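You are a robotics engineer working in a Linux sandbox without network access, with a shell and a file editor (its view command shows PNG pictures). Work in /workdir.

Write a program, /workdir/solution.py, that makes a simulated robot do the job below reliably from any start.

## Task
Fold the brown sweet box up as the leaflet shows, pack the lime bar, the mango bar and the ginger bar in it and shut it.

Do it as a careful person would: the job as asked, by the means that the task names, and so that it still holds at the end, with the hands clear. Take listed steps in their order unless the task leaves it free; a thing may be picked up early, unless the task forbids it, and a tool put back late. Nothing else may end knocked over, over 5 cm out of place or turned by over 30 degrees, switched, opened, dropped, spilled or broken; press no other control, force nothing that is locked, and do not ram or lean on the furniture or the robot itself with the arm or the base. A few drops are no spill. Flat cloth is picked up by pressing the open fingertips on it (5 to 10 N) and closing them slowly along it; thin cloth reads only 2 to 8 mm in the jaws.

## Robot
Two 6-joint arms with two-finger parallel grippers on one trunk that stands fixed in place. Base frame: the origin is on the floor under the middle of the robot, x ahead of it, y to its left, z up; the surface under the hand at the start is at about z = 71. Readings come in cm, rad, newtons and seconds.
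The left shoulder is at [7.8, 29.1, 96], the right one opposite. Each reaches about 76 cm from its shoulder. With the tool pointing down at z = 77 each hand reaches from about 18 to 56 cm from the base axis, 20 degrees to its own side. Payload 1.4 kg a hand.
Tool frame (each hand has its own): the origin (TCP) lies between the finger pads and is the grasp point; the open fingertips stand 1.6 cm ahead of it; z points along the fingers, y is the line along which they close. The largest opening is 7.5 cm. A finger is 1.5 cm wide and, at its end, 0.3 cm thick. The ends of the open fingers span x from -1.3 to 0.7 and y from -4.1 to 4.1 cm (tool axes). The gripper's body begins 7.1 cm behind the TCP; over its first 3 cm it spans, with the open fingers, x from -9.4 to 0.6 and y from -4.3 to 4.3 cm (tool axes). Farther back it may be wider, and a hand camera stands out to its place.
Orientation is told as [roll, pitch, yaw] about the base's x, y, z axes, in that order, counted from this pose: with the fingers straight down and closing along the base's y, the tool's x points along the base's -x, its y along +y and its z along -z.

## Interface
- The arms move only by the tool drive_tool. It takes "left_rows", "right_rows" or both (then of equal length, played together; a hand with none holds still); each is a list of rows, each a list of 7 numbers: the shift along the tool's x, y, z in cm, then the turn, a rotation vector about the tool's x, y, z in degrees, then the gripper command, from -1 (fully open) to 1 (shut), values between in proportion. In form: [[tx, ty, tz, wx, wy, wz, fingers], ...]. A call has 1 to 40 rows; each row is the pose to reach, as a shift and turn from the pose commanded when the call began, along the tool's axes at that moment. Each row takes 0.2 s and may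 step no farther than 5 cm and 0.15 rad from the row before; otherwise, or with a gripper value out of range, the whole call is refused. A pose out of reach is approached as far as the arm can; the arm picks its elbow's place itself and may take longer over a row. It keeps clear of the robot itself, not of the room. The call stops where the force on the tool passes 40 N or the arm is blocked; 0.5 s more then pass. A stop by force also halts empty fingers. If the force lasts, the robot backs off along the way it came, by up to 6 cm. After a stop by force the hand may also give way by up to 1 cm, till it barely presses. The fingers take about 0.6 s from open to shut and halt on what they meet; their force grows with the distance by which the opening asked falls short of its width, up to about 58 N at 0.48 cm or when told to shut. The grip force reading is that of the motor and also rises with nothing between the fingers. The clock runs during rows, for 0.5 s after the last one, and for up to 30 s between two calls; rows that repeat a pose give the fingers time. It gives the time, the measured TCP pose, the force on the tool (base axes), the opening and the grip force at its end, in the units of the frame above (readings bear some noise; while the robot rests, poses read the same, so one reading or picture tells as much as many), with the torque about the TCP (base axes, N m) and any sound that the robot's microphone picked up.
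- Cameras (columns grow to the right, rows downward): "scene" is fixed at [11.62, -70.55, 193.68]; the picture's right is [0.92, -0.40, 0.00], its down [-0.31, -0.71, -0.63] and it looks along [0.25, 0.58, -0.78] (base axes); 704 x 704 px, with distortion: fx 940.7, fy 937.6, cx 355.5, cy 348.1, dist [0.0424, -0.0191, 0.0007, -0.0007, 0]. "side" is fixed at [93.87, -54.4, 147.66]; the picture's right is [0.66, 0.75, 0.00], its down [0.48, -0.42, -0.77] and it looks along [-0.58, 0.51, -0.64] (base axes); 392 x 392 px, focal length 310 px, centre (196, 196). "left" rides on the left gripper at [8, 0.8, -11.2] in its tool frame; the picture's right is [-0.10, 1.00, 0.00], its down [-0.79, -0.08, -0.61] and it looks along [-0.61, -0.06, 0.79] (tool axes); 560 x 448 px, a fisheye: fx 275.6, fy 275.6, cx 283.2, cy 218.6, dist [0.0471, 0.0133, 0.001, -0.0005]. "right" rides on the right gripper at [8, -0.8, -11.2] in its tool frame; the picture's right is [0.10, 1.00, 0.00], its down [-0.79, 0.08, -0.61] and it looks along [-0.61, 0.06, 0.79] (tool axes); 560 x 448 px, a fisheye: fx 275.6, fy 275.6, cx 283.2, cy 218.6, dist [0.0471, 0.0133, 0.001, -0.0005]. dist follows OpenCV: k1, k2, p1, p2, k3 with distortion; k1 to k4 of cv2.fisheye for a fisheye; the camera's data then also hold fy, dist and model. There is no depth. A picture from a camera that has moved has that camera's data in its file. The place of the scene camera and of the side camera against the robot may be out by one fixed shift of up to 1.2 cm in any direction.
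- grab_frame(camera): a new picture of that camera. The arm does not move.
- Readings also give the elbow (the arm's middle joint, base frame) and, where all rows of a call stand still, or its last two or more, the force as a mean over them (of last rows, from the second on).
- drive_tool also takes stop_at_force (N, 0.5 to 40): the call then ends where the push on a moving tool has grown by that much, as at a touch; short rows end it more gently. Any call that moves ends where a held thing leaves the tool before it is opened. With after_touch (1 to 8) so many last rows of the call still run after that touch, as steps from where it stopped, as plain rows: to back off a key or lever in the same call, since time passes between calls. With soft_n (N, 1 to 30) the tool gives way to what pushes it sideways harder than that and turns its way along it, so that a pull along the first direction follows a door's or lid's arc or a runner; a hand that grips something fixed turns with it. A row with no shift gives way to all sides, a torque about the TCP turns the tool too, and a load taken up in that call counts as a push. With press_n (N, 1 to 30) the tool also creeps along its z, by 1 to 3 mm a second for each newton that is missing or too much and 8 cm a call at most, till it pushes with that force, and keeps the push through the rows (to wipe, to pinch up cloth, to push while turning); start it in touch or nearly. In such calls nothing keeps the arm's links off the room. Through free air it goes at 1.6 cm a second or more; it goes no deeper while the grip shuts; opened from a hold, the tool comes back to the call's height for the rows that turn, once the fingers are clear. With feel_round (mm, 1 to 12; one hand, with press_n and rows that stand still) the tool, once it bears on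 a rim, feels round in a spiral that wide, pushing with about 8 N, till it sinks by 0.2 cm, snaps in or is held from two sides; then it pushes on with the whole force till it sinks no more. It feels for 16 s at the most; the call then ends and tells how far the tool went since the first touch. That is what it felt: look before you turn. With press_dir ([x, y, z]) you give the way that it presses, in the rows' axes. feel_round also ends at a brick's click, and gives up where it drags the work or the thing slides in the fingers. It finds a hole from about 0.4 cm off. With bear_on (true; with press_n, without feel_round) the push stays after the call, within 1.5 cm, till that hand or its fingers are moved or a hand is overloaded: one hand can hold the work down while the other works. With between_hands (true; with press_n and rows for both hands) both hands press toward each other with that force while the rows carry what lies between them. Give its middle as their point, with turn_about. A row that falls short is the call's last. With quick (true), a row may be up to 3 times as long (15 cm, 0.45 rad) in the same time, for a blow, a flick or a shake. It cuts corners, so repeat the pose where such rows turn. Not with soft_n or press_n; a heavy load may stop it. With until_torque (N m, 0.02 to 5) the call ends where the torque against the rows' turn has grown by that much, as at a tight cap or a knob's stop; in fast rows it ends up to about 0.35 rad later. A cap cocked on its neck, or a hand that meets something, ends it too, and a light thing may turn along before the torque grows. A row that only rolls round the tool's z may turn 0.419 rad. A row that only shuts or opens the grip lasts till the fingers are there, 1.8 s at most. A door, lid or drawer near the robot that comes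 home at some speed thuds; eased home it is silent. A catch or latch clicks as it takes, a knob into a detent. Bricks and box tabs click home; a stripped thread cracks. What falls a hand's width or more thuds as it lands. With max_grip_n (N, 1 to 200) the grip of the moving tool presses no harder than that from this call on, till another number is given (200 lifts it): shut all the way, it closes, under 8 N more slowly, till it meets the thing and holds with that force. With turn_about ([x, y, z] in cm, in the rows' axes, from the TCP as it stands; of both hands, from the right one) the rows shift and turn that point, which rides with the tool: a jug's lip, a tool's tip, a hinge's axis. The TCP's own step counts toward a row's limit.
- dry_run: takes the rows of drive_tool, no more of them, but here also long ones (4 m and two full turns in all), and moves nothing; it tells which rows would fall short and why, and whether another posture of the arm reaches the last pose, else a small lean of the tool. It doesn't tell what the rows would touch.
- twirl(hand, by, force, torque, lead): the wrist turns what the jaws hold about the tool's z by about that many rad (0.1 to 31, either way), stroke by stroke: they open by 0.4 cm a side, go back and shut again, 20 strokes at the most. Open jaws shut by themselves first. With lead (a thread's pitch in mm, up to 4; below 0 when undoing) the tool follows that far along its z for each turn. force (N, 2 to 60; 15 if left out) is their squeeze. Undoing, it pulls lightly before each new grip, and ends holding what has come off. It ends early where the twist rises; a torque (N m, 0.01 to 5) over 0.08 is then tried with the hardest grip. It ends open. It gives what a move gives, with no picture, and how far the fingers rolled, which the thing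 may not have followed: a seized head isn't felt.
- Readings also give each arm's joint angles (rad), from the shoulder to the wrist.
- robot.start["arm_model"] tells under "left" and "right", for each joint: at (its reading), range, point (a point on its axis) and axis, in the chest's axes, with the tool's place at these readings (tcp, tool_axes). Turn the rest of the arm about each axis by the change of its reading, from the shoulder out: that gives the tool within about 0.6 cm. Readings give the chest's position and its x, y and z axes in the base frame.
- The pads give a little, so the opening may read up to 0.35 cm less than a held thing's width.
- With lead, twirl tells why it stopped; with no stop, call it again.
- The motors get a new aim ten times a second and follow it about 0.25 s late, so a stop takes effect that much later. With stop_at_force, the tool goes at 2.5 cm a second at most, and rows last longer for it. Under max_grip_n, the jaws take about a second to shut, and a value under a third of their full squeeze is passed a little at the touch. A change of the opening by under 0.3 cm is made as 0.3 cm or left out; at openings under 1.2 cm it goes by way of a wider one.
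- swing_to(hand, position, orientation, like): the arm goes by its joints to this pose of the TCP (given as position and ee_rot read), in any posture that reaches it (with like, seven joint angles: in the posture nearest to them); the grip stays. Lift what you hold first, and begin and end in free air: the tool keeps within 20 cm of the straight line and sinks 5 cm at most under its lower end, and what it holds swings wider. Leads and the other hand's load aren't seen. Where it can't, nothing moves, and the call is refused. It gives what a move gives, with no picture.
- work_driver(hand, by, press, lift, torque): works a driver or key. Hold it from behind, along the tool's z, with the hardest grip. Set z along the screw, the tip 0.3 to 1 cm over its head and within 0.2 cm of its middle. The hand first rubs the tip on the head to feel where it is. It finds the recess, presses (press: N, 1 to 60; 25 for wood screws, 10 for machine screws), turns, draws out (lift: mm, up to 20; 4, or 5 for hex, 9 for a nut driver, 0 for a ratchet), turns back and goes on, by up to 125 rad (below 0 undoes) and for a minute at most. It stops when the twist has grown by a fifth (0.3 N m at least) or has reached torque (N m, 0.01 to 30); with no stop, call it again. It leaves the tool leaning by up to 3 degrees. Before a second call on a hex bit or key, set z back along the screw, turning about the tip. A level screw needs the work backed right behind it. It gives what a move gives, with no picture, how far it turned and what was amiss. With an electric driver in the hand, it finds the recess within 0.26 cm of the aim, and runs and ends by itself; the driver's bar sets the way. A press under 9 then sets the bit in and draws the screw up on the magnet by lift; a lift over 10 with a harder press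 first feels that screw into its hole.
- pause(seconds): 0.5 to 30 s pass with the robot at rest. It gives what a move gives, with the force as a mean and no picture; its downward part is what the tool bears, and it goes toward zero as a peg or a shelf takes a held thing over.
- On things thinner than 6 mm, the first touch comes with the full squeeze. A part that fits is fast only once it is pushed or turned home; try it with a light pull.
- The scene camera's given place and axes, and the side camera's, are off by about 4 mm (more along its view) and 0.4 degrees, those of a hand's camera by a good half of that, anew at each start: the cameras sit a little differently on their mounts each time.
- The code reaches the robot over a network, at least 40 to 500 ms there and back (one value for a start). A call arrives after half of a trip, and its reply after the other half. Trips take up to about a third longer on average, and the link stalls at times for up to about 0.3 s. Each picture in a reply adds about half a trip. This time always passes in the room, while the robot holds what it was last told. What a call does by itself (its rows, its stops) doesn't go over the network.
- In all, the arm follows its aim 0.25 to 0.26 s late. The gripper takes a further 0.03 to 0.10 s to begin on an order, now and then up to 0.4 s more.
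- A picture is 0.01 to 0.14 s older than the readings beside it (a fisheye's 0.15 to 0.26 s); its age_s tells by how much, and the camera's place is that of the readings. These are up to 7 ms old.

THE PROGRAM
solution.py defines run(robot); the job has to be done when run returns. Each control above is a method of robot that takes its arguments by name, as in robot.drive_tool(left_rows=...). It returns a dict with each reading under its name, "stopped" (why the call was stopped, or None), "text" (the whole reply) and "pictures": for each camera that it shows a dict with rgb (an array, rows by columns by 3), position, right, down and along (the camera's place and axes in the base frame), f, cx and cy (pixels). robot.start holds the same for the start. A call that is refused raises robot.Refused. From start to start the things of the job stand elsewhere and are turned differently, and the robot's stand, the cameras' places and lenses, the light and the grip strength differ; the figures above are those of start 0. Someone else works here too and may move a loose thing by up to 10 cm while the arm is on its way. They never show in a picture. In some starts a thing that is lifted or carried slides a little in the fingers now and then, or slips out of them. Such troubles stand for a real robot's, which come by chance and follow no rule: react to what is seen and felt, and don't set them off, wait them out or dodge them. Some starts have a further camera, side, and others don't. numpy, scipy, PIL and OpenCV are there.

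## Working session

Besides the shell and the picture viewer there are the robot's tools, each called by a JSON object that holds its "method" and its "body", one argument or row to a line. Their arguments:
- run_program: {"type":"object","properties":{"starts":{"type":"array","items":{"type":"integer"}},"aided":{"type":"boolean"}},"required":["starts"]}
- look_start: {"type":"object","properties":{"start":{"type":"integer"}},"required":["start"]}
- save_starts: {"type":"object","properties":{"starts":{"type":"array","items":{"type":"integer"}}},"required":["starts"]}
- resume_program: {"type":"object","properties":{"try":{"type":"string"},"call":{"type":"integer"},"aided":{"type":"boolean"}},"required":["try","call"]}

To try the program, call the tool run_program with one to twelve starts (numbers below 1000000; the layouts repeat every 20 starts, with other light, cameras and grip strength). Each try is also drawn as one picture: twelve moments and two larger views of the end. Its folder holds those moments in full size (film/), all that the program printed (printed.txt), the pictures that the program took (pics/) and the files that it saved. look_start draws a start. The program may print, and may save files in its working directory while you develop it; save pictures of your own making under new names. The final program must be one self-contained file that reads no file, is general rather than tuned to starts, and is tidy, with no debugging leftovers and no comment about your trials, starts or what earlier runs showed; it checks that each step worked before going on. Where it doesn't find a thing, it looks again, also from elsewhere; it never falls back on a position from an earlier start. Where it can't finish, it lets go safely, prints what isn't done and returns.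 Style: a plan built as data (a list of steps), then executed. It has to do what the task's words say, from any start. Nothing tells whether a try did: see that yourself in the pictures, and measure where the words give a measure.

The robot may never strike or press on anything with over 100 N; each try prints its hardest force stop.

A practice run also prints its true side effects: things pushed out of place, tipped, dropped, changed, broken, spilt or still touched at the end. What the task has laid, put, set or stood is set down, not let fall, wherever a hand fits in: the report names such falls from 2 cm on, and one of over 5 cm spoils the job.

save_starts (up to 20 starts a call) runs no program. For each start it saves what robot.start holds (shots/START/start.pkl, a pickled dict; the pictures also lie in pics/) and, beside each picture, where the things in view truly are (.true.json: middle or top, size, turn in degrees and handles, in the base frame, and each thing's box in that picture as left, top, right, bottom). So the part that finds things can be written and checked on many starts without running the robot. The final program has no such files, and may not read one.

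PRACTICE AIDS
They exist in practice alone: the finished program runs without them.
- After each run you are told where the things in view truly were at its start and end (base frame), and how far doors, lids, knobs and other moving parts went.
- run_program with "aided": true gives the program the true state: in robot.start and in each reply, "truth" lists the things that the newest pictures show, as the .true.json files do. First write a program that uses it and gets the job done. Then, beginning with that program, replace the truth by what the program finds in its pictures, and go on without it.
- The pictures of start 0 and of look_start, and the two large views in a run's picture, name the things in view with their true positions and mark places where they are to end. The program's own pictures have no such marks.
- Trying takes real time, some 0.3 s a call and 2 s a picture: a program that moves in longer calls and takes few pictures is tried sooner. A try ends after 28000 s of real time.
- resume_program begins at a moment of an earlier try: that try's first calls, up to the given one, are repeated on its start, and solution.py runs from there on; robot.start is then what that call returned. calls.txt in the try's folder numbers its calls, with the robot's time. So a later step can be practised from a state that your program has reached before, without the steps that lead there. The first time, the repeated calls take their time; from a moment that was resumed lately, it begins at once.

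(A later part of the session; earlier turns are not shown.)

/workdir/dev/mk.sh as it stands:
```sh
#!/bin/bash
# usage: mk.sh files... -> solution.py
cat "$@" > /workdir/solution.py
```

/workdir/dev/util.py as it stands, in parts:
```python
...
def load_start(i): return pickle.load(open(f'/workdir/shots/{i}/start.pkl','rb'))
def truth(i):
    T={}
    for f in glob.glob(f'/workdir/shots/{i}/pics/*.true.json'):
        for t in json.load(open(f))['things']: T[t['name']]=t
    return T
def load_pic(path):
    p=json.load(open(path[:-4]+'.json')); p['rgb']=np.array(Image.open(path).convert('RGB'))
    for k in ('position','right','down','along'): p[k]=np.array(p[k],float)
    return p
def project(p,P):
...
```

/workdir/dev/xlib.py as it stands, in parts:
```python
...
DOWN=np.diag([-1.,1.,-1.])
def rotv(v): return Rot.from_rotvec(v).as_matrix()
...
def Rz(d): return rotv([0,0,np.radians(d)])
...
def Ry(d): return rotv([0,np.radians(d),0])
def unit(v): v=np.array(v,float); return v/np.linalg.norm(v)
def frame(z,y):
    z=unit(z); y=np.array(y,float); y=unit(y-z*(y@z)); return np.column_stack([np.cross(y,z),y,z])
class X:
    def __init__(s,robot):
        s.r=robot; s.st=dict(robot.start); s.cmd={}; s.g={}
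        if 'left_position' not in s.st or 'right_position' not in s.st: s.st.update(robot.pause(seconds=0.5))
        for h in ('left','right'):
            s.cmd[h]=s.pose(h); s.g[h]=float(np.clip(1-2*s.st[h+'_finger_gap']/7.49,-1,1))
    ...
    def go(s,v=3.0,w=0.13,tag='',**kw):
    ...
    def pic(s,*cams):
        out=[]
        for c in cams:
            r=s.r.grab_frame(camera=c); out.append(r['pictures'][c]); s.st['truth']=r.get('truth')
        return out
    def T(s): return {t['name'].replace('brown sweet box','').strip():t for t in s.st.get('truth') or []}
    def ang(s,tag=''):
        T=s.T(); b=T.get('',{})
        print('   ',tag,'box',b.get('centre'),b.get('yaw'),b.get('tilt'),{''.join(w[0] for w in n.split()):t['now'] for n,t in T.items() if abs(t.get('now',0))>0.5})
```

View /workdir/v/a.png

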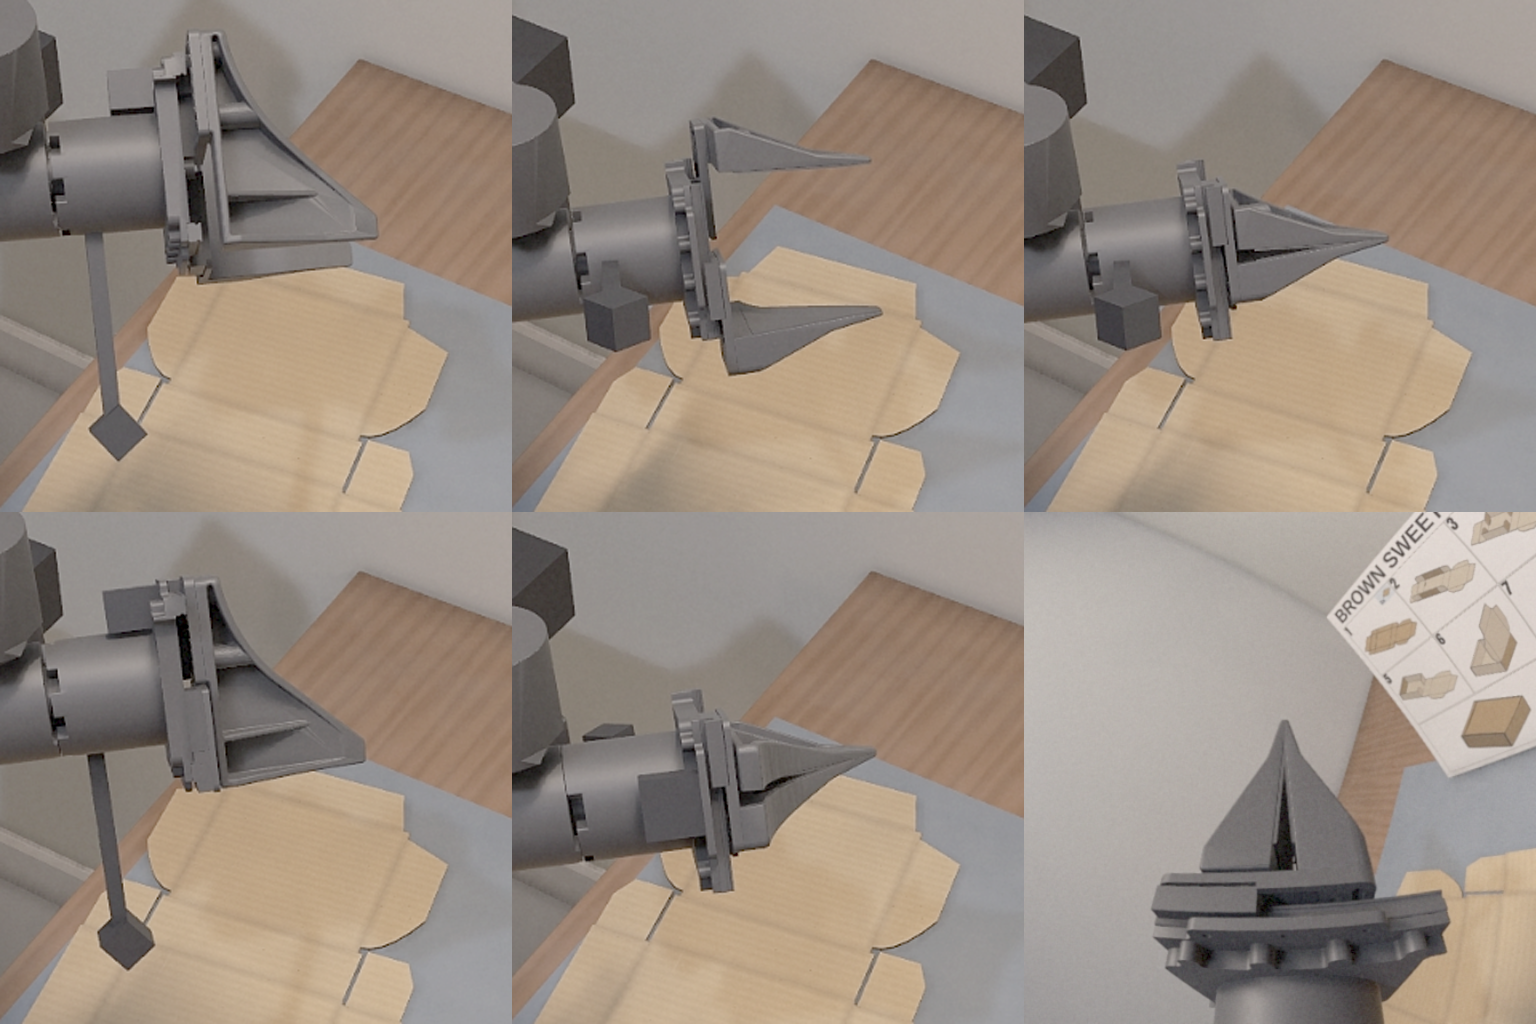

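```bash
cd /workdir
cat > dev/sheet.py <<'EOF'
import sys; sys.path.insert(0,'/workdir/dev')
from util import *
import argparse
ap=argparse.ArgumentParser(); ap.add_argument('run'); ap.add_argument('cam'); ap.add_argument('-c',default='46,16,76'); ap.add_argument('-r',type=float,default=22)
ap.add_argument('-s',type=int,default=380); ap.add_argument('-n',type=int,default=4); ap.add_argument('-i',default=':'); ap.add_argument('-o',default='/workdir/v/a.png')
a=ap.parse_args()
d=sorted(glob.glob(f'/workdir/runs/{a.run}*'))[-1]
fs=sorted((f for c in a.cam.split(',') for f in glob.glob(f'{d}/pics/*_{c}.png')),key=lambda f:int(f.split('/')[-1].split('_')[0]))
fs=eval(f'fs[{a.i}]') if ':' in a.i else [fs[int(k)] for k in a.i.split(',')]
out=[]
for f in fs:
    p=load_pic(f); im=p['rgb']
    if p.get('model')!='fisheye':
        c=np.array(eval(a.c),float); u=project(p,c).astype(int); r=int(a.r*p['f']/np.linalg.norm(c-p['position']))
        im=np.pad(im,((400,400),(400,400),(0,0)))[u[1]+400-r:u[1]+400+r,u[0]+400-r:u[0]+400+r]
    else: im=np.pad(im[:400],((0,0),(0,0),(0,0)))[:,80:480] if a.r<50 else np.pad(im,((56,56),(0,0),(0,0)))
    im=cv2.resize((255*np.clip(im/np.percentile(im,99.5),0,1)**0.8).astype(np.uint8),(a.s,a.s),interpolation=cv2.INTER_CUBIC)
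    cv2.putText(im,f.split('/')[-1][:-4],(3,14),0,0.5,(255,255,0),1); out.append(im)
while len(out)%a.n: out.append(out[0]*0)
Image.fromarray(np.vstack([np.hstack(out[i:i+a.n]) for i in range(0,len(out),a.n)])).save(a.o); print(len(fs))
EOF
cat > dev/e2.py <<'EOF'
def run(robot):
    x=X(robot)
    b=x.T()['']; c=np.array([*b['centre'][:2],73.0]); B=Rz(b['yaw'])
    W=lambda *p: c+B@np.array(p,float)
    x.pic('left','right')
    d=unit([*(W(2,-3,0)[:2]-[6,-30]),0]); t=np.radians(35)
    Rr=frame(d*np.sin(t)+[0,0,-np.cos(t)],np.cross([0,0,1],d))
    tip=lambda p,R: p-1.6*R[:,2]
    t=np.radians(40)
    Rl=B@frame([np.sin(t),0,-np.cos(t)],[np.cos(t),0,np.sin(t)])
    x.go(right=[(tip(W(3,-3,10),Rr),Rr,1)],left=[(tip(W(-14.5,2,12),Rl),Rl,1)]); x.pic('left','right','scene')
    x.go(right=[(tip(W(3,-3,2),Rr),Rr,1)],left=[(tip(W(-14.5,2,2),Rl),Rl,1)]); x.pic('left','right')
    for k in range(6):
        x.go(left=[(tip(W(-14.5,2,1.5-0.5*k),Rl),Rl,1)]*2,tag='down')
    x.pic('left')
    x.go(right=[(None,None)]*10,press_n=12,press_dir=list(Rr.T@[0,0,-1]),bear_on=True,tag='hold'); x.pic('right','scene'); x.ang()
    x.go(left=[(tip(W(-14.5,2,-0.2),Rl),Rl,1)]*2,tag='rest')
    for k in range(5):
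        x.go(left=[(tip(W(-14+0.5*k,2,-0.2),Rl),Rl,1)]*2,tag='in')
    x.pic('left','scene'); x.ang()
    for a in (5,10,20,30,45,60,75,90):
        a=np.radians(a); r=3.9
        x.go(left=[(tip(W(-8.15-r*np.cos(a),2,r*np.sin(a)),Rl),Rl,1)]*2,tag='arc',v=0.5); x.pic('scene'); x.ang()
    x.pic('left')
    x.go(left=[(tip(W(-15,2,4),Rl),Rl,1)]); x.pic('scene','left'); x.ang()
    robot.pause(seconds=10); x.pic('scene'); x.ang()
EOF
dev/mk.sh dev/xlib.py dev/e2.py; python3 - <<'EOF'
import sys; sys.path.insert(0,'dev')
from util import *; from kin import *; from xlib import *
s=load_start(4); a=Arm(s,'left'); B=Rz(24); t=np.radians(40)
for sg in (1,-1):
    Rl=B@frame([np.sin(t),0,-np.cos(t)],[sg*np.cos(t),0,sg*np.sin(t)])
    print(sg,Rl[:,0],a.ik(np.array([36,12,74.]),Rl))
EOF
```

```text
1 [-0.41  0.91  0.  ] (array([ 0.87,  0.74,  2.11,  0.07,  2.24, -0.36]), np.float64(0.00010963241196079459))
-1 [ 0.41 -0.91  0.  ] (array([ 0.76,  0.57,  2.53, -0.27,  2.21,  2.06]), np.float64(12.06282116104898))
```

{"method": "run_program", "body": {
  "starts": [4],
  "aided": true
}}

```text
start 4: the program ran to its end; ended at 56 s after 49 calls; force stops 0; side effects: sweets is still touched; picture: runs/004_start4/film.png
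truly, at the start (base frame, cm): brown sweet box middle [49.6, 17.6, 73.1], turned 24.0 degrees; lime bar middle [43.4, -11.4, 74.7], turned -87.0 degrees; brown sweet box inside top [49.6, 17.7, 73.3], turned 24.0 degrees; mango bar middle [51.4, -11.0, 74.7], turned -87.0 degrees; ginger bar middle [59.4, -10.5, 74.7], turned -87.0 degrees; brown sweet box left side middle [40.0, 13.4, 73.1], turned to -0.0 degrees (shut 90.0, open 0.0); brown sweet box left back ear middle [36.2, 22.1, 73.1], turned to 0.0 degrees (shut 90.0, open 0.0); sweets board middle [51.4, -11.0, 73.4], turned -87.0 degrees; brown sweet box left front ear middle [43.9, 4.4, 73.1], turned to -0.0 degrees (shut 90.0, open 0.0); brown sweet box left lid wing middle [33.4, 31.0, 73.1], turned to 0.0 degrees (shut 90.0, open 0.0); brown sweet box back wall middle [45.8, 26.3, 73.1], turned to -0.0 degrees (shut 90.0, open 0.0); brown sweet box front wall middle [53.5, 8.8, 73.1], turned to -0.0 degrees (shut 90.0, open 0.0); brown sweet box wall top middle [54.5, 6.4, 73.1], turned to -0.0 degrees (shut 90.0, open 0.0); brown sweet box lid middle [42.2, 34.6, 73.1], turned to 0.0 degrees (shut 90.0, open 0.0); wooden tray middle [28.0, -41.5, 74.1], turned 0.0 degrees; brown sweet box inner wall middle [55.6, 3.9, 73.1], turned to 0.0 degrees (shut 90.0, open 0.0)
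truly, at the end (base frame, cm): brown sweet box middle [50.5, 18.5, 73.2], turned 25.0 degrees; lime bar middle [43.4, -11.4, 74.7], turned -87.0 degrees; brown sweet box inside top [50.4, 18.6, 73.3], turned 25.0 degrees; mango bar middle [51.4, -11.0, 74.7], turned -87.0 degrees; ginger bar middle [59.4, -10.5, 74.7], turned -87.0 degrees; brown sweet box front wall middle [54.5, 9.9, 73.2], turned to 0.0 degrees (shut 90.0, open 0.0); brown sweet box wall top middle [55.7, 7.4, 73.2], turned to -0.0 degrees (shut 90.0, open 0.0); brown sweet box inner wall middle [56.8, 5.0, 73.2], turned to -0.0 degrees (shut 90.0, open 0.0); brown sweet box left front ear middle [45.1, 5.2, 73.2], turned to 0.0 degrees (shut 90.0, open 0.0); brown sweet box left side middle [41.0, 14.0, 73.2], turned to 0.0 degrees (shut 90.0, open 0.0); brown sweet box left back ear middle [37.0, 22.6, 73.2], turned to -0.0 degrees (shut 90.0, open 0.0); brown sweet box right front ear middle [64.1, 14.1, 73.2], turned to 0.0 degrees (shut 90.0, open 0.0); brown sweet box right side middle [60.0, 23.0, 73.2], turned to 0.0 degrees (shut 90.0, open 0.0); brown sweet box back wall middle [46.4, 27.1, 73.2], turned to -0.0 degrees (shut 90.0, open 0.0); brown sweet box left lid wing middle [33.9, 31.5, 73.1], turned to 0.0 degrees (shut 90.0, open 0.0); brown sweet box right back ear middle [56.0, 31.5, 73.2], turned to -0.0 degrees (shut 90.0, open 0.0)
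truly, parts that move: brown sweet box left side turns from 90 (shut) to 0 (open) degrees: -0 at the start, -0 to -0 on the way, 0 at the end; brown sweet box left back ear turns from 90 (shut) to 0 (open) degrees: 0 at the start, 0 to 0 on the way, -0 at the end; brown sweet box left front ear turns from 90 (shut) to 0 (open) degrees: -0 at the start, -0 to -0 on the way, 0 at the end; brown sweet box left lid wing turns from 90 (shut) to 0 (open) degrees: 0 at the start, 0 to 0 on the way, 0 at the end; brown sweet box back wall turns from 90 (shut) to 0 (open) degrees: -0 at the start, -0 to -0 on the way, -0 at the end; brown sweet box front wall turns from 90 (shut) to 0 (open) degrees: -0 at the start, -0 to -0 on the way, 0 at the end; brown sweet box wall top turns from 90 (shut) to 0 (open) degrees: -0 at the start, -0 to -0 on the way, -0 at the end; brown sweet box lid turns from 90 (shut) to 0 (open) degrees: 0 at the start, 0 to 0 on the way, 0 at the end
0. ] gap0.0 
down l p[34.46 13.2  75.71] e[-0.14  0.09 -0.02] er[-0.1  0.4  0.1] F[-0.7  0.1  1.2] gap0.0 
down l p[34.5  13.1  75.25] e[-0.1  -0.01  0.02] er[-0.   0.3  0.1] F[-1.3  0.7  0. ] gap0.0 
down l p[34.49 13.11 74.88] e[-0.11 -0.    0.15] er[-0.   0.3  0.1] F[0.  1.3 0.3] gap0.0 
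down l p[34.54 13.07 74.5 ] e[-0.06 -0.04  0.27] er[ 0.   0.3 -0. ] F[-0.7  0.4  2.4] gap0.0 
down l p[34.52 13.06 74.46] e[-0.08 -0.05  0.73] er[ 0.7  0.1 -0.2] F[-4.5  2.3  7.5] gap0.0 
down l p[34.52 13.03 74.45] e[-0.08 -0.08  1.22] er[ 1.5 -0.8 -0.4] F[-4.6 -0.7  8.7] gap0.0 
hold r p[50.23 11.46 75.26] e[-2.68 -3.98 -1.05] er[-0.2  2.8 -5.5] F[-2.6 -3.1  5.9] gap0.0 
     box [50.1, 18.1, 73.2] 25.0 0 {}
rest l p[34.55 13.04 74.49] e[-0.05 -0.07  0.46] er[ 1.4 -0.6 -0.4] F[-2.7 -2.9  3.8] gap0.0 
in l p[34.6  13.11 74.46] e[-0.46 -0.2   0.43] er[ 1.8 -0.3 -0.9] F[-5.6 -3.1  7.6] gap0.0 
in l p[35.38 13.55 74.48] e[-0.13  0.03  0.45] er[ 0.2 -0.5  0.3] F[-0.3  0.1  1.2] gap0.0 
in l p[35.5  13.55 74.47] e[-0.47 -0.17  0.44] er[ 0.7 -0.1 -0.5] F[-3.5 -1.7  4. ] gap0.0 
in l p[36.3  14.09 74.53] e[-0.13  0.17  0.5 ] er[ 0.3 -0.   0.4] F[-0.6  0.3  2. ] gap0.0 
in l p[36.5  14.02 74.45] e[-0.38 -0.11  0.42] er[ 0.5 -0.  -0.3] F[-4.5 -0.6  3.5] gap0.0 
     box [50.5, 18.5, 73.2] 25.0 0 {}
arc l p[36.74 14.23 74.5 ] e[-0.11  0.12 -0.07] er[ 0.5 -0.   0.2] F[-1.8  2.4  1.9] gap0.0 
     box [50.5, 18.5, 73.2] 25.0 0 {}
arc l p[36.86 14.23 74.84] e[-0.03  0.1  -0.06] er[ 0.2 -0.2  0.2] F[ 0.5  0.  -1.2] gap0.0 
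     box [50.5, 18.5, 73.2] 25.0 0 {}
arc l p[36.89 14.31 75.41] e[-0.16  0.11 -0.15] er[ 0.5 -0.   0.2] F[-0.4 -0.3 -0.9] gap0.0 
     box [50.5, 18.5, 73.2] 25.0 0 {}
arc l p[37.14 14.33 76.1 ] e[-0.18  0.01 -0.08] er[ 0.3 -0.1  0.2] F[ 0.5 -1.4 -0.9] gap0.0 
     box [50.5, 18.5, 73.2] 25.0 0 {}
arc l p[37.53 14.48 76.59] e[-0.35 -0.09 -0.39] er[0.3 0.  0.2] F[-0.4 -0.1 -0.4] gap0.0 
     box [50.5, 18.5, 73.2] 25.0 0 {}
arc l p[37.53 14.48 76.59] e[-1.09 -0.42 -1.01] er[0.3 0.  0.2] F[-0.1  0.3 -0.6] gap0.0 
     box [50.5, 18.5, 73.2] 25.0 0 {}
arc l p[37.54 14.48 76.59] e[-1.94 -0.8  -1.4 ] er[0.3 0.  0.2] F[-0.3 -0.2 -1.1] gap0.0 
     box [50.5, 18.5, 73.2] 25.0 0 {}
arc l p[37.54 14.48 76.59] e[-2.86 -1.21 -1.54] er[0.3 0.  0.2] F[-0.2 -0.1 -0.1] gap0.0 
     box [50.5, 18.5, 73.2] 25.0 0 {}
 l p[31.33 11.57 76.5 ] e[-2.81 -1.34 -1.73] er[-0.1  0.3 -0.1] F[ 0.4 -0.6 -3.2] gap0.0 
     box [50.5, 18.5, 73.2] 25.0 0 {}
     box [50.5, 18.5, 73.2] 25.0 0 {}
```

```bash
cd /workdir; head -8 runs/004*/printed.txt; python3 dev/sheet.py 004 scene,left,right -i 0,3,4,5,6,7,8,10,11,12,13,19 -s 350
```

```text
 l p[34.5  13.1  86.33] e[-0.1  -0.01  0.1 ] er[-0.4  0.3  0.2] F[0.6 0.2 1.4] gap0.0 
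 r p[50.69 11.19 86.13] e[-2.22 -4.25  1.82] er[-1.2  3.6 -5.9] F[ 1.1 -0.3  0.1] gap0.59 
 l p[34.56 12.98 76.27] e[-0.04 -0.13  0.04] er[-0.5  0.1  0.1] F[-1.1  0.1  3. ] gap0.0 
 r p[50.06 11.1  78.03] e[-2.85 -4.34  1.72] er[-1.4  3.9 -5.6] F[-4.3 -1.9  0. ] gap0.0 
down l p[34.46 13.2  75.71] e[-0.14  0.09 -0.02] er[-0.1  0.4  0.1] F[-0.7  0.1  1.2] gap0.0 
down l p[34.5  13.1  75.25] e[-0.1  -0.01  0.02] er[-0.   0.3  0.1] F[-1.3  0.7  0. ] gap0.0 
down l p[34.49 13.11 74.88] e[-0.11 -0.    0.15] er[-0.   0.3  0.1] F[0.  1.3 0.3] gap0.0 
down l p[34.54 13.07 74.5 ] e[-0.06 -0.04  0.27] er[ 0.   0.3 -0. ] F[-0.7  0.4  2.4] gap0.0 
12
```

View /workdir/v/a.png

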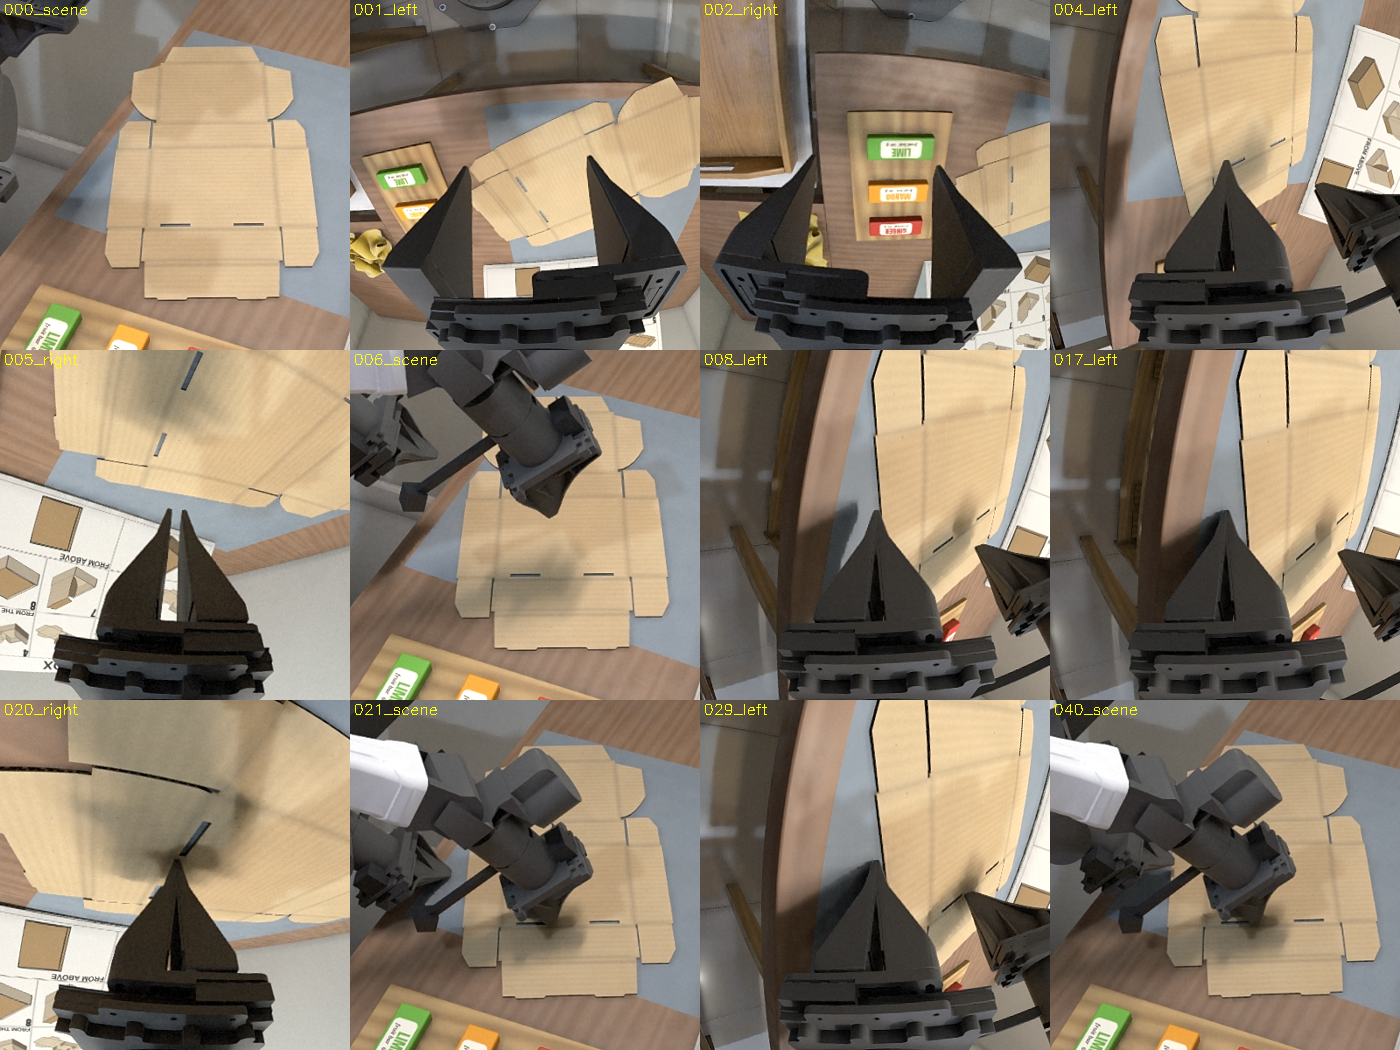

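```bash
cd /workdir; cat > dev/vis0.py <<'EOF'
import cv2
from scipy import ndimage
def project(p,P):
    d=np.asarray(P,float)-p['position']
    x,y,z=d@p['right'],d@p['down'],d@p['along']
    fx=p['f'];fy=p.get('fy',fx); k=p.get('dist')
    if p.get('model')=='fisheye':
        r=np.hypot(x,y)+1e-9; t=np.arctan2(r,z); td=t*(1+k[0]*t**2+k[1]*t**4+k[2]*t**6+k[3]*t**8)
        u,v=x/r*td,y/r*td
    else:
        u,v=x/z,y/z
        if k is not None:
            r2=u*u+v*v; g=1+k[0]*r2+k[1]*r2**2+k[4]*r2**3
            u,v=u*g+2*k[2]*u*v+k[3]*(r2+2*u*u),v*g+k[2]*(r2+2*v*v)+2*k[3]*u*v
    return np.stack([fx*u+p['cx'],fy*v+p['cy']],-1)
HALF=[(0,29.1),(6.1,29.1),(7.2,25.2),(7.75,25.2),(7.75,24.5),(11.65,23.0),(11.65,16.7),(10.7,14.9),(9.7,13.6),(8.7,12.75),(7.75,12.5),(7.75,11.85),(8.15,11.85),(8.15,6.9),(8.42,6.9),(8.42,12.2),(11.8,12.2),(12.7,10.3),(12.7,6.9),(12.88,6.9),
 (12.88,-6.9),(12.7,-6.9),(12.7,-11.0),(11.8,-13.0),(8.42,-13.0),(8.42,-6.9),(8.25,-6.9),(8.25,-12.0),(7.9,-12.0),(7.6,-17.2),(6.2,-17.2),(6.0,-17.55),(2.9,-17.55),(2.7,-17.2),(0,-17.2)]
OUT=np.array(HALF+[(-x,y) for x,y in HALF[-2:0:-1]])[::-1]
SLOTS=[np.array([(2.55,-6.85),(2.55,-6.4),(6.3,-6.4),(6.3,-6.85)]),np.array([(-6.3,-6.85),(-6.3,-6.4),(-2.55,-6.4),(-2.55,-6.85)])]
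def samples(step=0.5):
    P=[];N=[];E=[];e=0
    for poly in [OUT]+SLOTS:
        for a,b in zip(poly,np.roll(poly,-1,0)):
            L=np.linalg.norm(b-a); e+=1
            if L<0.9: continue
            n=int(max(1,(L-0.4)/step)); t=(b-a)/L
            for s in (np.arange(n)+.5)/n*(L-0.4)+0.2: P.append([*(a+s*t),0.3]); N.append([t[1],-t[0],0]); E.append(e)
    return np.array(P),np.array(N),np.array(E)
def moved(p,d,pivot):
    R=rotv(d[3:]); q=dict(p); q['position']=pivot+R@(p['position']-pivot)+d[:3]
    for k in ('right','down','along'): q[k]=R@p[k]
    return q
def fit_cam(p,c,yaw,pivot,d0=None,reach=(30,20,12,8,5,3,2,2)):
    P,N,E=samples(); B=Rz(yaw); P=P@B.T+c; N=N@B.T; Tn=np.cross([0,0,1],N)
    im=p['rgb'].astype(np.float32); f=np.log(cv2.GaussianBlur(im[...,0]+im[...,1]-0.5*im[...,2],(0,0),0.8).clip(3)+10)
    dark=cv2.dilate((cv2.GaussianBlur(im[...,0],(0,0),2)<0.33*np.percentile(im[...,0],90)).astype(np.uint8),np.ones((7,7),np.uint8))
    d=np.zeros(6) if d0 is None else d0.copy(); H,Wd=f.shape
    for r in reach:
        q=moved(p,d,pivot); u=project(q,P); t=project(q,P+0.05*Tn)-u; t/=np.linalg.norm(t,axis=1)[:,None]
        n=np.c_[t[:,1],-t[:,0]]; n*=np.sign(((project(q,P+0.05*N)-u)*n).sum(1))[:,None]
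        s=np.arange(-r-1,r+1.01,0.5); pts=u[:,None]+s[None,:,None]*n[:,None]
        v=ndimage.map_coordinates(f,[pts[...,1],pts[...,0]],order=1,mode='nearest')
        dk=ndimage.map_coordinates(dark,[pts[...,1],pts[...,0]],order=0,mode='constant',cval=1)
        g=(v[:,:-4]-v[:,4:]); gw=g*(1-dk[:,2:-2]*(ndimage.map_coordinates(dark,[pts[...,1]-5*n[:,1:],pts[...,0]-5*n[:,:1]],order=0)[:,2:-2]))*np.exp(-0.5*(s[2:-2]/(r*0.9))**2); k=gw.argmax(1).clip(1,g.shape[1]-2); i=np.arange(len(k))
        a,b,cc=g[i,k-1],g[i,k],g[i,k+1]; off=s[2:-2][k]+0.5*np.clip(0.5*(a-cc)/np.minimum(a-2*b+cc,-1e-6),-1,1)
        ok=(gw[i,k]>0.08)&(u[:,0]>3)&(u[:,0]<Wd-4)&(u[:,1]>3)&(u[:,1]<H-4)
        tgt=u+off[:,None]*n
        for it in range(4):
            res=lambda d:((project(moved(p,d,pivot),P)-tgt)*n).sum(1)
            r0=res(d); J=np.stack([(res(d+1e-4*e)-r0)/1e-4 for e in np.eye(6)],1)
            w=ok/(1+(r0/max(0.6,r/4))**2)**2/max(1,r/4)**2
            L=np.diag([1/1.0**2]*3+[1/0.08**2]*3)*3
            d-=np.linalg.solve(J.T@(J*w[:,None])+L,J.T@(w*r0)+L@d)
    r0=res(d); good=ok&(np.abs(r0)<1.2)
    scale=np.abs(((project(q,P+0.05*N)-u)*n).sum(1))/0.05
    return d,good,r0,moved(p,d,pivot),P,E,scale,ok
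EOF
cat > dev/t1.py <<'EOF'
import sys; sys.path.insert(0,'dev')
from util import load_start,truth,Image
exec(open('dev/xlib.py').read()); exec(open('dev/vis0.py').read())
out=[]; acc={}
for i in range(20):
    s=load_start(i); b=truth(i)['brown sweet box']; c=np.array([*b['centre'][:2],73.0])
    for h in ('left','scene'):
        p=s['pictures'][h]; piv=np.array(s['left_position']) if h=='left' else c
        d,good,r0,q,P,E,sc,ok=fit_cam(p,c,b['yaw'],piv)
        print(i,h,d[:3],np.degrees(d[3:]),good.sum(),r0[good].std().round(2),end=' | ' if h=='left' else '\n')
        if h=='scene':
            for e in np.unique(E):
                m=ok&(E==e)
                if m.any(): acc.setdefault(e,[]).append(np.median(-r0[m]/sc[m]))
        if h=='left' and i<6:
            im=cv2.resize(p['rgb'][60:330,130:530],None,fx=1.2,fy=1.2)
            for u,g in zip((project(q,P)-[130,60]+.5)*1.2-.5,good): cv2.circle(im,tuple(u.round().astype(int)),1,(0,255,0) if g else (255,0,0),-1)
            out.append(im)
Image.fromarray(np.vstack([np.hstack(out[:3]),np.hstack(out[3:])])).save('v/a.png')
EOF
python3 dev/t1.py
```

```text
0 left [0.02 0.12 0.44] [-0.84  2.16 -3.31] 252 0.37 | 0 scene [ 0.14 -1.3  -0.81] [-0.16  0.1   0.3 ] 293 0.35
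1 left [0.23 0.54 0.  ] [0.74 3.97 2.55] 269 0.36 | 1 scene [-0.07  0.12 -0.34] [0.03 0.11 0.16] 330 0.35
2 left [ 0.28 -0.29 -0.11] [-0.26 -0.72 -1.73] 274 0.33 | 2 scene [-0.6   0.12 -0.27] [0.12 0.07 0.59] 265 0.34
3 left [0.01 0.36 0.29] [1.34 0.29 0.5 ] 279 0.42 | 3 scene [ 0.4   0.24 -0.49] [ 0.35 -0.25 -0.89] 326 0.38
4 left [-0.26 -0.23  0.18] [-0.03 -0.5   1.53] 285 0.38 | 4 scene [-0.18 -0.89 -0.23] [-0.17  0.44  0.33] 334 0.37
5 left [-0.22  0.26  0.22] [-1.37  1.67  1.08] 263 0.36 | 5 scene [-0.84 -0.57 -1.47] [ 0.03  0.13 -0.07] 305 0.37
6 left [-0.29 -0.    0.08] [-1.4  -0.39  1.84] 300 0.38 | 6 scene [-0.22 -0.24 -0.6 ] [ 0.16  0.2  -0.26] 323 0.33
7 left [ 0.19  0.26 -0.05] [ 2.74 -0.66  1.98] 263 0.37 | 7 scene [ 0.46 -0.61  0.03] [-0.24 -0.05  0.11] 329 0.36
8 left [-0.3  -0.23  0.32] [-1.48  0.74  1.58] 277 0.35 | 8 scene [-0.07  0.07 -0.2 ] [ 0.25  0.24 -0.15] 331 0.38
9 left [ 0.1  -0.25 -0.43] [ 0.52 -0.97 -0.05] 274 0.36 | 9 scene [ 1.22 -0.7  -0.74] [-0.13 -0.35 -0.26] 330 0.37
10 left [0.11 0.6  0.17] [ 1.    2.41 -0.34] 278 0.37 | 10 scene [-0.2  -0.26 -0.36] [-0.44  0.17 -1.03] 329 0.35
11 left [ 0.14  0.21 -0.16] [-0.65  2.75  0.27] 277 0.37 | 11 scene [ 0.7  -0.21 -0.87] [-0.02 -0.5  -0.11] 330 0.37
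12 left [-0.12 -0.28  0.39] [ 1.28 -1.21  0.92] 275 0.38 | 12 scene [-1.03  0.33 -0.94] [0.45 0.26 0.37] 324 0.36
13 left [-0.21  0.05  0.46] [0.69 0.81 2.39] 269 0.4 | 13 scene [ 0.46 -0.59 -0.58] [-0.12 -0.31  0.42] 301 0.35
14 left [ 0.08 -0.28 -0.03] [-0.05 -1.34  1.12] 279 0.4 | 14 scene [ 0.12  0.13 -0.86] [ 0.24 -0.22 -0.2 ] 334 0.35
15 left [-0.29  0.96  0.09] [ 0.87  4.46 -0.85] 249 0.39 | 15 scene [ 0.22 -0.08 -0.95] [-0.22  0.17  0.18] 244 0.41
16 left [ 0.04 -0.63 -0.53] [-1.62 -3.78  2.51] 302 0.38 | 16 scene [-0.05 -1.26 -0.36] [-0.04  0.13  0.26] 321 0.36
17 left [ 0.02  0.11 -0.08] [ 3.26  0.37 -0.65] 278 0.34 | 17 scene [ 0.27  0.26 -0.59] [0.3  0.25 0.04] 276 0.38
18 left [-0.2  -0.18  0.2 ] [-0.88 -2.55  1.03] 276 0.34 | 18 scene [-0.17 -1.02 -1.09] [-0.22 -0.13 -0.25] 206 0.37
19 left [-0.15 -0.43  0.18] [-0.35 -3.25  1.66] 245 0.36 | 19 scene [-0.58 -0.14 -1.08] [ 0.05  0.64 -0.25] 329 0.33
```

View /workdir/v/a.png

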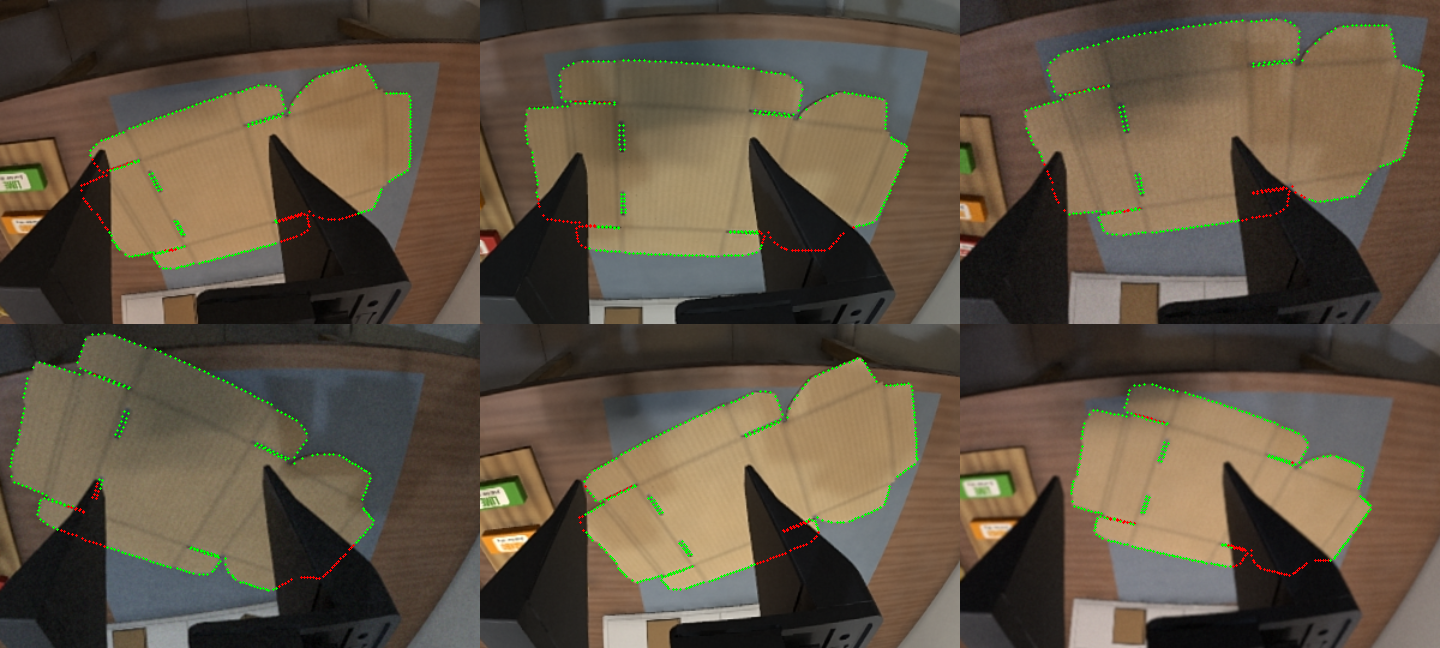

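```bash
cd /workdir; cat > dev/e3.py <<'EOF'
import pickle
def tool(az,tilt,roll):
    return Rz(az)@Ry(-tilt)@DOWN@Rz(roll)
def run(robot):
    x=X(robot); L=[]
    def shot(h):
        p=x.pic(h)[0]; L.append((h,p,{k:v for k,v in x.st.items() if k.startswith(h)}))
    x.go(right=[([30,-25,98],DOWN,1)])
    for p,az,t,r in [((40,17,92),0,0,0),((45,17,84),0,0,0),((45,17,78),0,0,0),((45,17,80),0,0,80),((45,17,80),0,0,-80),((45,17,80),0,0,0),((52,17,82),-15,25,0),((52,17,82),-15,30,80),((52,17,82),-15,30,-80),((45,15,82),-70,35,-60),((45,15,82),-70,35,0),((45,22,82),50,35,0),((45,22,82),50,35,60),((36,20,82),0,-15,0),((45,17,84),0,0,0),((56,20,80),-10,10,80)]:
        x.go(left=[(p,tool(az,t,r),1)]); shot('left')
    x.go(left=[((40,30,95),DOWN)])
    for p,az,t,r in [((40,0,92),45,20,0),((42,8,84),45,30,0),((45,12,80),45,42,0),((45,12,80),45,45,80),((45,12,80),45,45,-80),((47,17,79),50,60,-80),((47,17,79),50,60,80),((38,10,80),80,45,0),((38,10,80),80,45,80),((42,8,84),45,30,0)]:
        x.go(right=[(p,tool(az,t,r),1)]); shot('right')
    pickle.dump(L,open('shots.pkl','wb'))
EOF
dev/mk.sh dev/xlib.py dev/e3.py
```

```text
(no output)
```

{"method": "run_program", "body": {
  "starts": [1]
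}}

```text
start 1: the program ran to its end; ended at 79 s after 54 calls; force stops 0; side effects: none; picture: runs/005_start1/film.png
truly, at the start (base frame, cm): brown sweet box middle [48.5, 18.4, 73.1], turned -6.0 degrees; lime bar middle [40.9, -11.4, 74.7], turned -91.0 degrees; brown sweet box inside top [48.5, 18.5, 73.3], turned -6.0 degrees; mango bar middle [48.9, -11.4, 74.7], turned -91.0 degrees; ginger bar middle [56.9, -11.5, 74.7], turned -91.0 degrees; brown sweet box left side middle [38.0, 19.6, 73.1], turned to -0.0 degrees (shut 90.0, open 0.0); brown sweet box left front ear middle [36.9, 9.9, 73.1], turned to -0.0 degrees (shut 90.0, open 0.0); brown sweet box left back ear middle [39.1, 29.0, 73.1], turned to 0.0 degrees (shut 90.0, open 0.0); sweets board middle [48.9, -11.4, 73.4], turned -91.0 degrees; brown sweet box front wall middle [47.4, 8.9, 73.1], turned to -0.0 degrees (shut 90.0, open 0.0); brown sweet box wall top middle [47.1, 6.2, 73.1], turned to -0.0 degrees (shut 90.0, open 0.0); brown sweet box back wall middle [49.5, 27.8, 73.1], turned to -0.0 degrees (shut 90.0, open 0.0); brown sweet box inner wall middle [46.8, 3.6, 73.1], turned to 0.0 degrees (shut 90.0, open 0.0); brown sweet box left lid wing middle [41.2, 38.2, 73.1], turned to 0.0 degrees (shut 90.0, open 0.0); brown sweet box right side middle [58.9, 17.2, 73.1], turned to -0.0 degrees (shut 90.0, open 0.0); brown sweet box lid middle [50.6, 36.8, 73.1], turned to 0.0 degrees (shut 90.0, open 0.0)
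truly, at the end (base frame, cm): brown sweet box middle [48.5, 18.4, 73.1], turned -6.0 degrees; lime bar middle [40.9, -11.4, 74.7], turned -91.0 degrees; brown sweet box inside top [48.5, 18.5, 73.3], turned -6.0 degrees; mango bar middle [48.9, -11.4, 74.7], turned -91.0 degrees; ginger bar middle [56.9, -11.5, 74.7], turned -91.0 degrees; brown sweet box wall top middle [47.1, 6.2, 73.1], turned to -0.0 degrees (shut 90.0, open 0.0); brown sweet box inner wall middle [46.8, 3.6, 73.1], turned to 0.0 degrees (shut 90.0, open 0.0); brown sweet box front wall middle [47.4, 8.9, 73.1], turned to -0.0 degrees (shut 90.0, open 0.0); brown sweet box left front ear middle [36.9, 9.9, 73.1], turned to -0.0 degrees (shut 90.0, open 0.0); brown sweet box left side middle [38.0, 19.6, 73.1], turned to -0.0 degrees (shut 90.0, open 0.0); brown sweet box right front ear middle [57.8, 7.5, 73.1], turned to -0.0 degrees (shut 90.0, open 0.0); sweets board middle [48.9, -11.4, 73.4], turned -91.0 degrees; brown sweet box right side middle [58.9, 17.2, 73.1], turned to -0.0 degrees (shut 90.0, open 0.0); brown sweet box left back ear middle [39.1, 29.0, 73.1], turned to 0.0 degrees (shut 90.0, open 0.0); brown sweet box left lid wing middle [41.2, 38.2, 73.1], turned to 0.0 degrees (shut 90.0, open 0.0); brown sweet box back wall middle [49.5, 27.8, 73.1], turned to -0.0 degrees (shut 90.0, open 0.0)
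truly, parts that move: brown sweet box left side turns from 90 (shut) to 0 (open) degrees: -0 at the start, -0 to -0 on the way, -0 at the end; brown sweet box left front ear turns from 90 (shut) to 0 (open) degrees: -0 at the start, -0 to -0 on the way, -0 at the end; brown sweet box left back ear turns from 90 (shut) to 0 (open) degrees: 0 at the start, 0 to 0 on the way, 0 at the end; brown sweet box front wall turns from 90 (shut) to 0 (open) degrees: -0 at the start, -0 to -0 on the way, -0 at the end; brown sweet box wall top turns from 90 (shut) to 0 (open) degrees: -0 at the start, -0 to -0 on the way, -0 at the end; brown sweet box back wall turns from 90 (shut) to 0 (open) degrees: -0 at the start, -0 to -0 on the way, -0 at the end; brown sweet box inner wall turns from 90 (shut) to 0 (open) degrees: 0 at the start, 0 to 0 on the way, 0 at the end; brown sweet box left lid wing turns from 90 (shut) to 0 (open) degrees: 0 at the start, 0 to 0 on the way, 0 at the end
 p[ 30.18 -24.95  97.96] e[ 0.18  0.05 -0.04] er[ 0.   0.2 -0.1] F[4.  0.9 1.6] gap0.0 
 l p[39.98 16.89 91.96] e[-0.02 -0.11 -0.04] er[-0.2 -0.1 -0. ] F[-4.   1.7 -1.5] gap0.0 
 l p[44.69 17.02 83.98] e[-0.31  0.02 -0.02] er[-0.2 -0.  -0. ] F[-3.4  0.6  0.4] gap0.0 
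 l p[45.13 16.94 78.28] e[ 0.13 -0.06  0.28] er[-0.2 -0.3 -0. ] F[ 0.  -0.2  1.9] gap0.0 
 l p[44.87 17.1  79.83] e[-0.13  0.1  -0.17] er[-0.   0.2  0.3] F[ 5.9 -1.5 -0.9] gap0.0 
 l p[44.84 17.02 79.88] e[-0.16  0.02 -0.12] er[ 0.1  0.5 -0.2] F[-4.4  0.   1. ] gap0.0 
 l p[44.93 17.06 80.13] e[-0.07  0.06  0.13] er[-0.   0.1  0.4] F[-5.   0.7  0.3] gap0.0 
 l p[51.87 17.07 81.78] e[-0.13  0.07 -0.22] er[ 0.1  0.3 -0.1] F[ 3.4 -1.9 -0.8] gap0.0 
 l p[52.   17.23 81.68] e[ 0.    0.23 -0.32] er[-0.2  0.5  0.1] F[-1.6 -0.2 -0.5] gap0.0 
 l p[51.93 16.96 81.77] e[-0.07 -0.04 -0.23] er[ 0.1  0.3 -0.2] F[ 2.7 -0.2 -1. ] gap0.0 
 l p[45.12 15.16 82.11] e[0.12 0.16 0.11] er[ 0.1 -0.2  0.4] F[1.6 0.3 0.3] gap0.0 
 l p[45.09 15.15 81.78] e[ 0.09  0.15 -0.22] er[-0.1  0.5  0.3] F[ 0.  -0.1 -1.1] gap0.0 
 l p[45.01 21.94 82.05] e[ 0.01 -0.06  0.05] er[-0.1 -0.2  0. ] F[-1.6  1.3  0.8] gap0.0 
 l p[44.86 22.08 82.04] e[-0.14  0.08  0.04] er[-0.2 -0.   0.3] F[-1.3  1.3  0.2] gap0.0 
 l p[36.04 19.91 82.12] e[ 0.04 -0.09  0.12] er[-0.   0.   0.1] F[-1.5 -0.1 -1.3] gap0.0 
 l p[45.12 17.05 84.02] e[0.12 0.05 0.02] er[-0.3 -0.   0.1] F[ 4.7 -1.1  0.7] gap0.0 
 l p[55.99 19.89 80.09] e[-0.01 -0.11  0.09] er[ 0.  -0.1  0.1] F[ 5.8 -2.3 -0.5] gap0.0 
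 l p[40.12 30.05 94.86] e[ 0.12  0.05 -0.14] er[ 0.3  0.2 -0.1] F[ 5.8 -0.4  0.4] gap0.0 
 r p[39.96 -0.11 91.93] e[-0.04 -0.11 -0.07] er[-0.2  0.  -0.5] F[-2.5 -1.8  0. ] gap0.0 
 r p[42.09  7.81 84.2 ] e[ 0.09 -0.19  0.2 ] er[-0.1  0.1 -0. ] F[-4.1 -4.3  1. ] gap0.0 
 r p[45.19 12.   80.28] e[0.19 0.   0.28] er[-0.2 -0.  -0.1] F[-5.1 -4.7  1. ] gap0.0 
 r p[44.76 11.98 79.57] e[-0.24 -0.02 -0.43] er[-0.5  0.2  0.3] F[ 1.8  1.4 -1.4] gap0.0 
 r p[45.07 11.95 79.62] e[ 0.07 -0.05 -0.38] er[-0.1  0.1  0. ] F[ 0.9  3.1 -0.4] gap0.0 
 r p[47.3  16.77 79.3 ] e[ 0.3  -0.23  0.3 ] er[ 0.  -0.3 -0.3] F[ 2.7  3.1 -2.5] gap0.0 
 r p[47.07 17.12 79.31] e[0.07 0.12 0.31] er[-0.  -0.2 -0. ] F[-0.9 -0.1  1. ] gap0.0 
 r p[38.01 10.03 79.78] e[ 0.01  0.03 -0.22] er[-0.1  0.1 -0.4] F[ 1.7  0.9 -1.1] gap0.0 
 r p[38.04 10.29 80.36] e[0.04 0.29 0.36] er[-0.  -0.5  0.1] F[-0.3 -0.1 -0.1] gap0.0 
 r p[42.08  7.72 83.7 ] e[ 0.08 -0.28 -0.3 ] er[-0.1  0.1 -0.4] F[-3.8 -4.  -0.7] gap0.0
```

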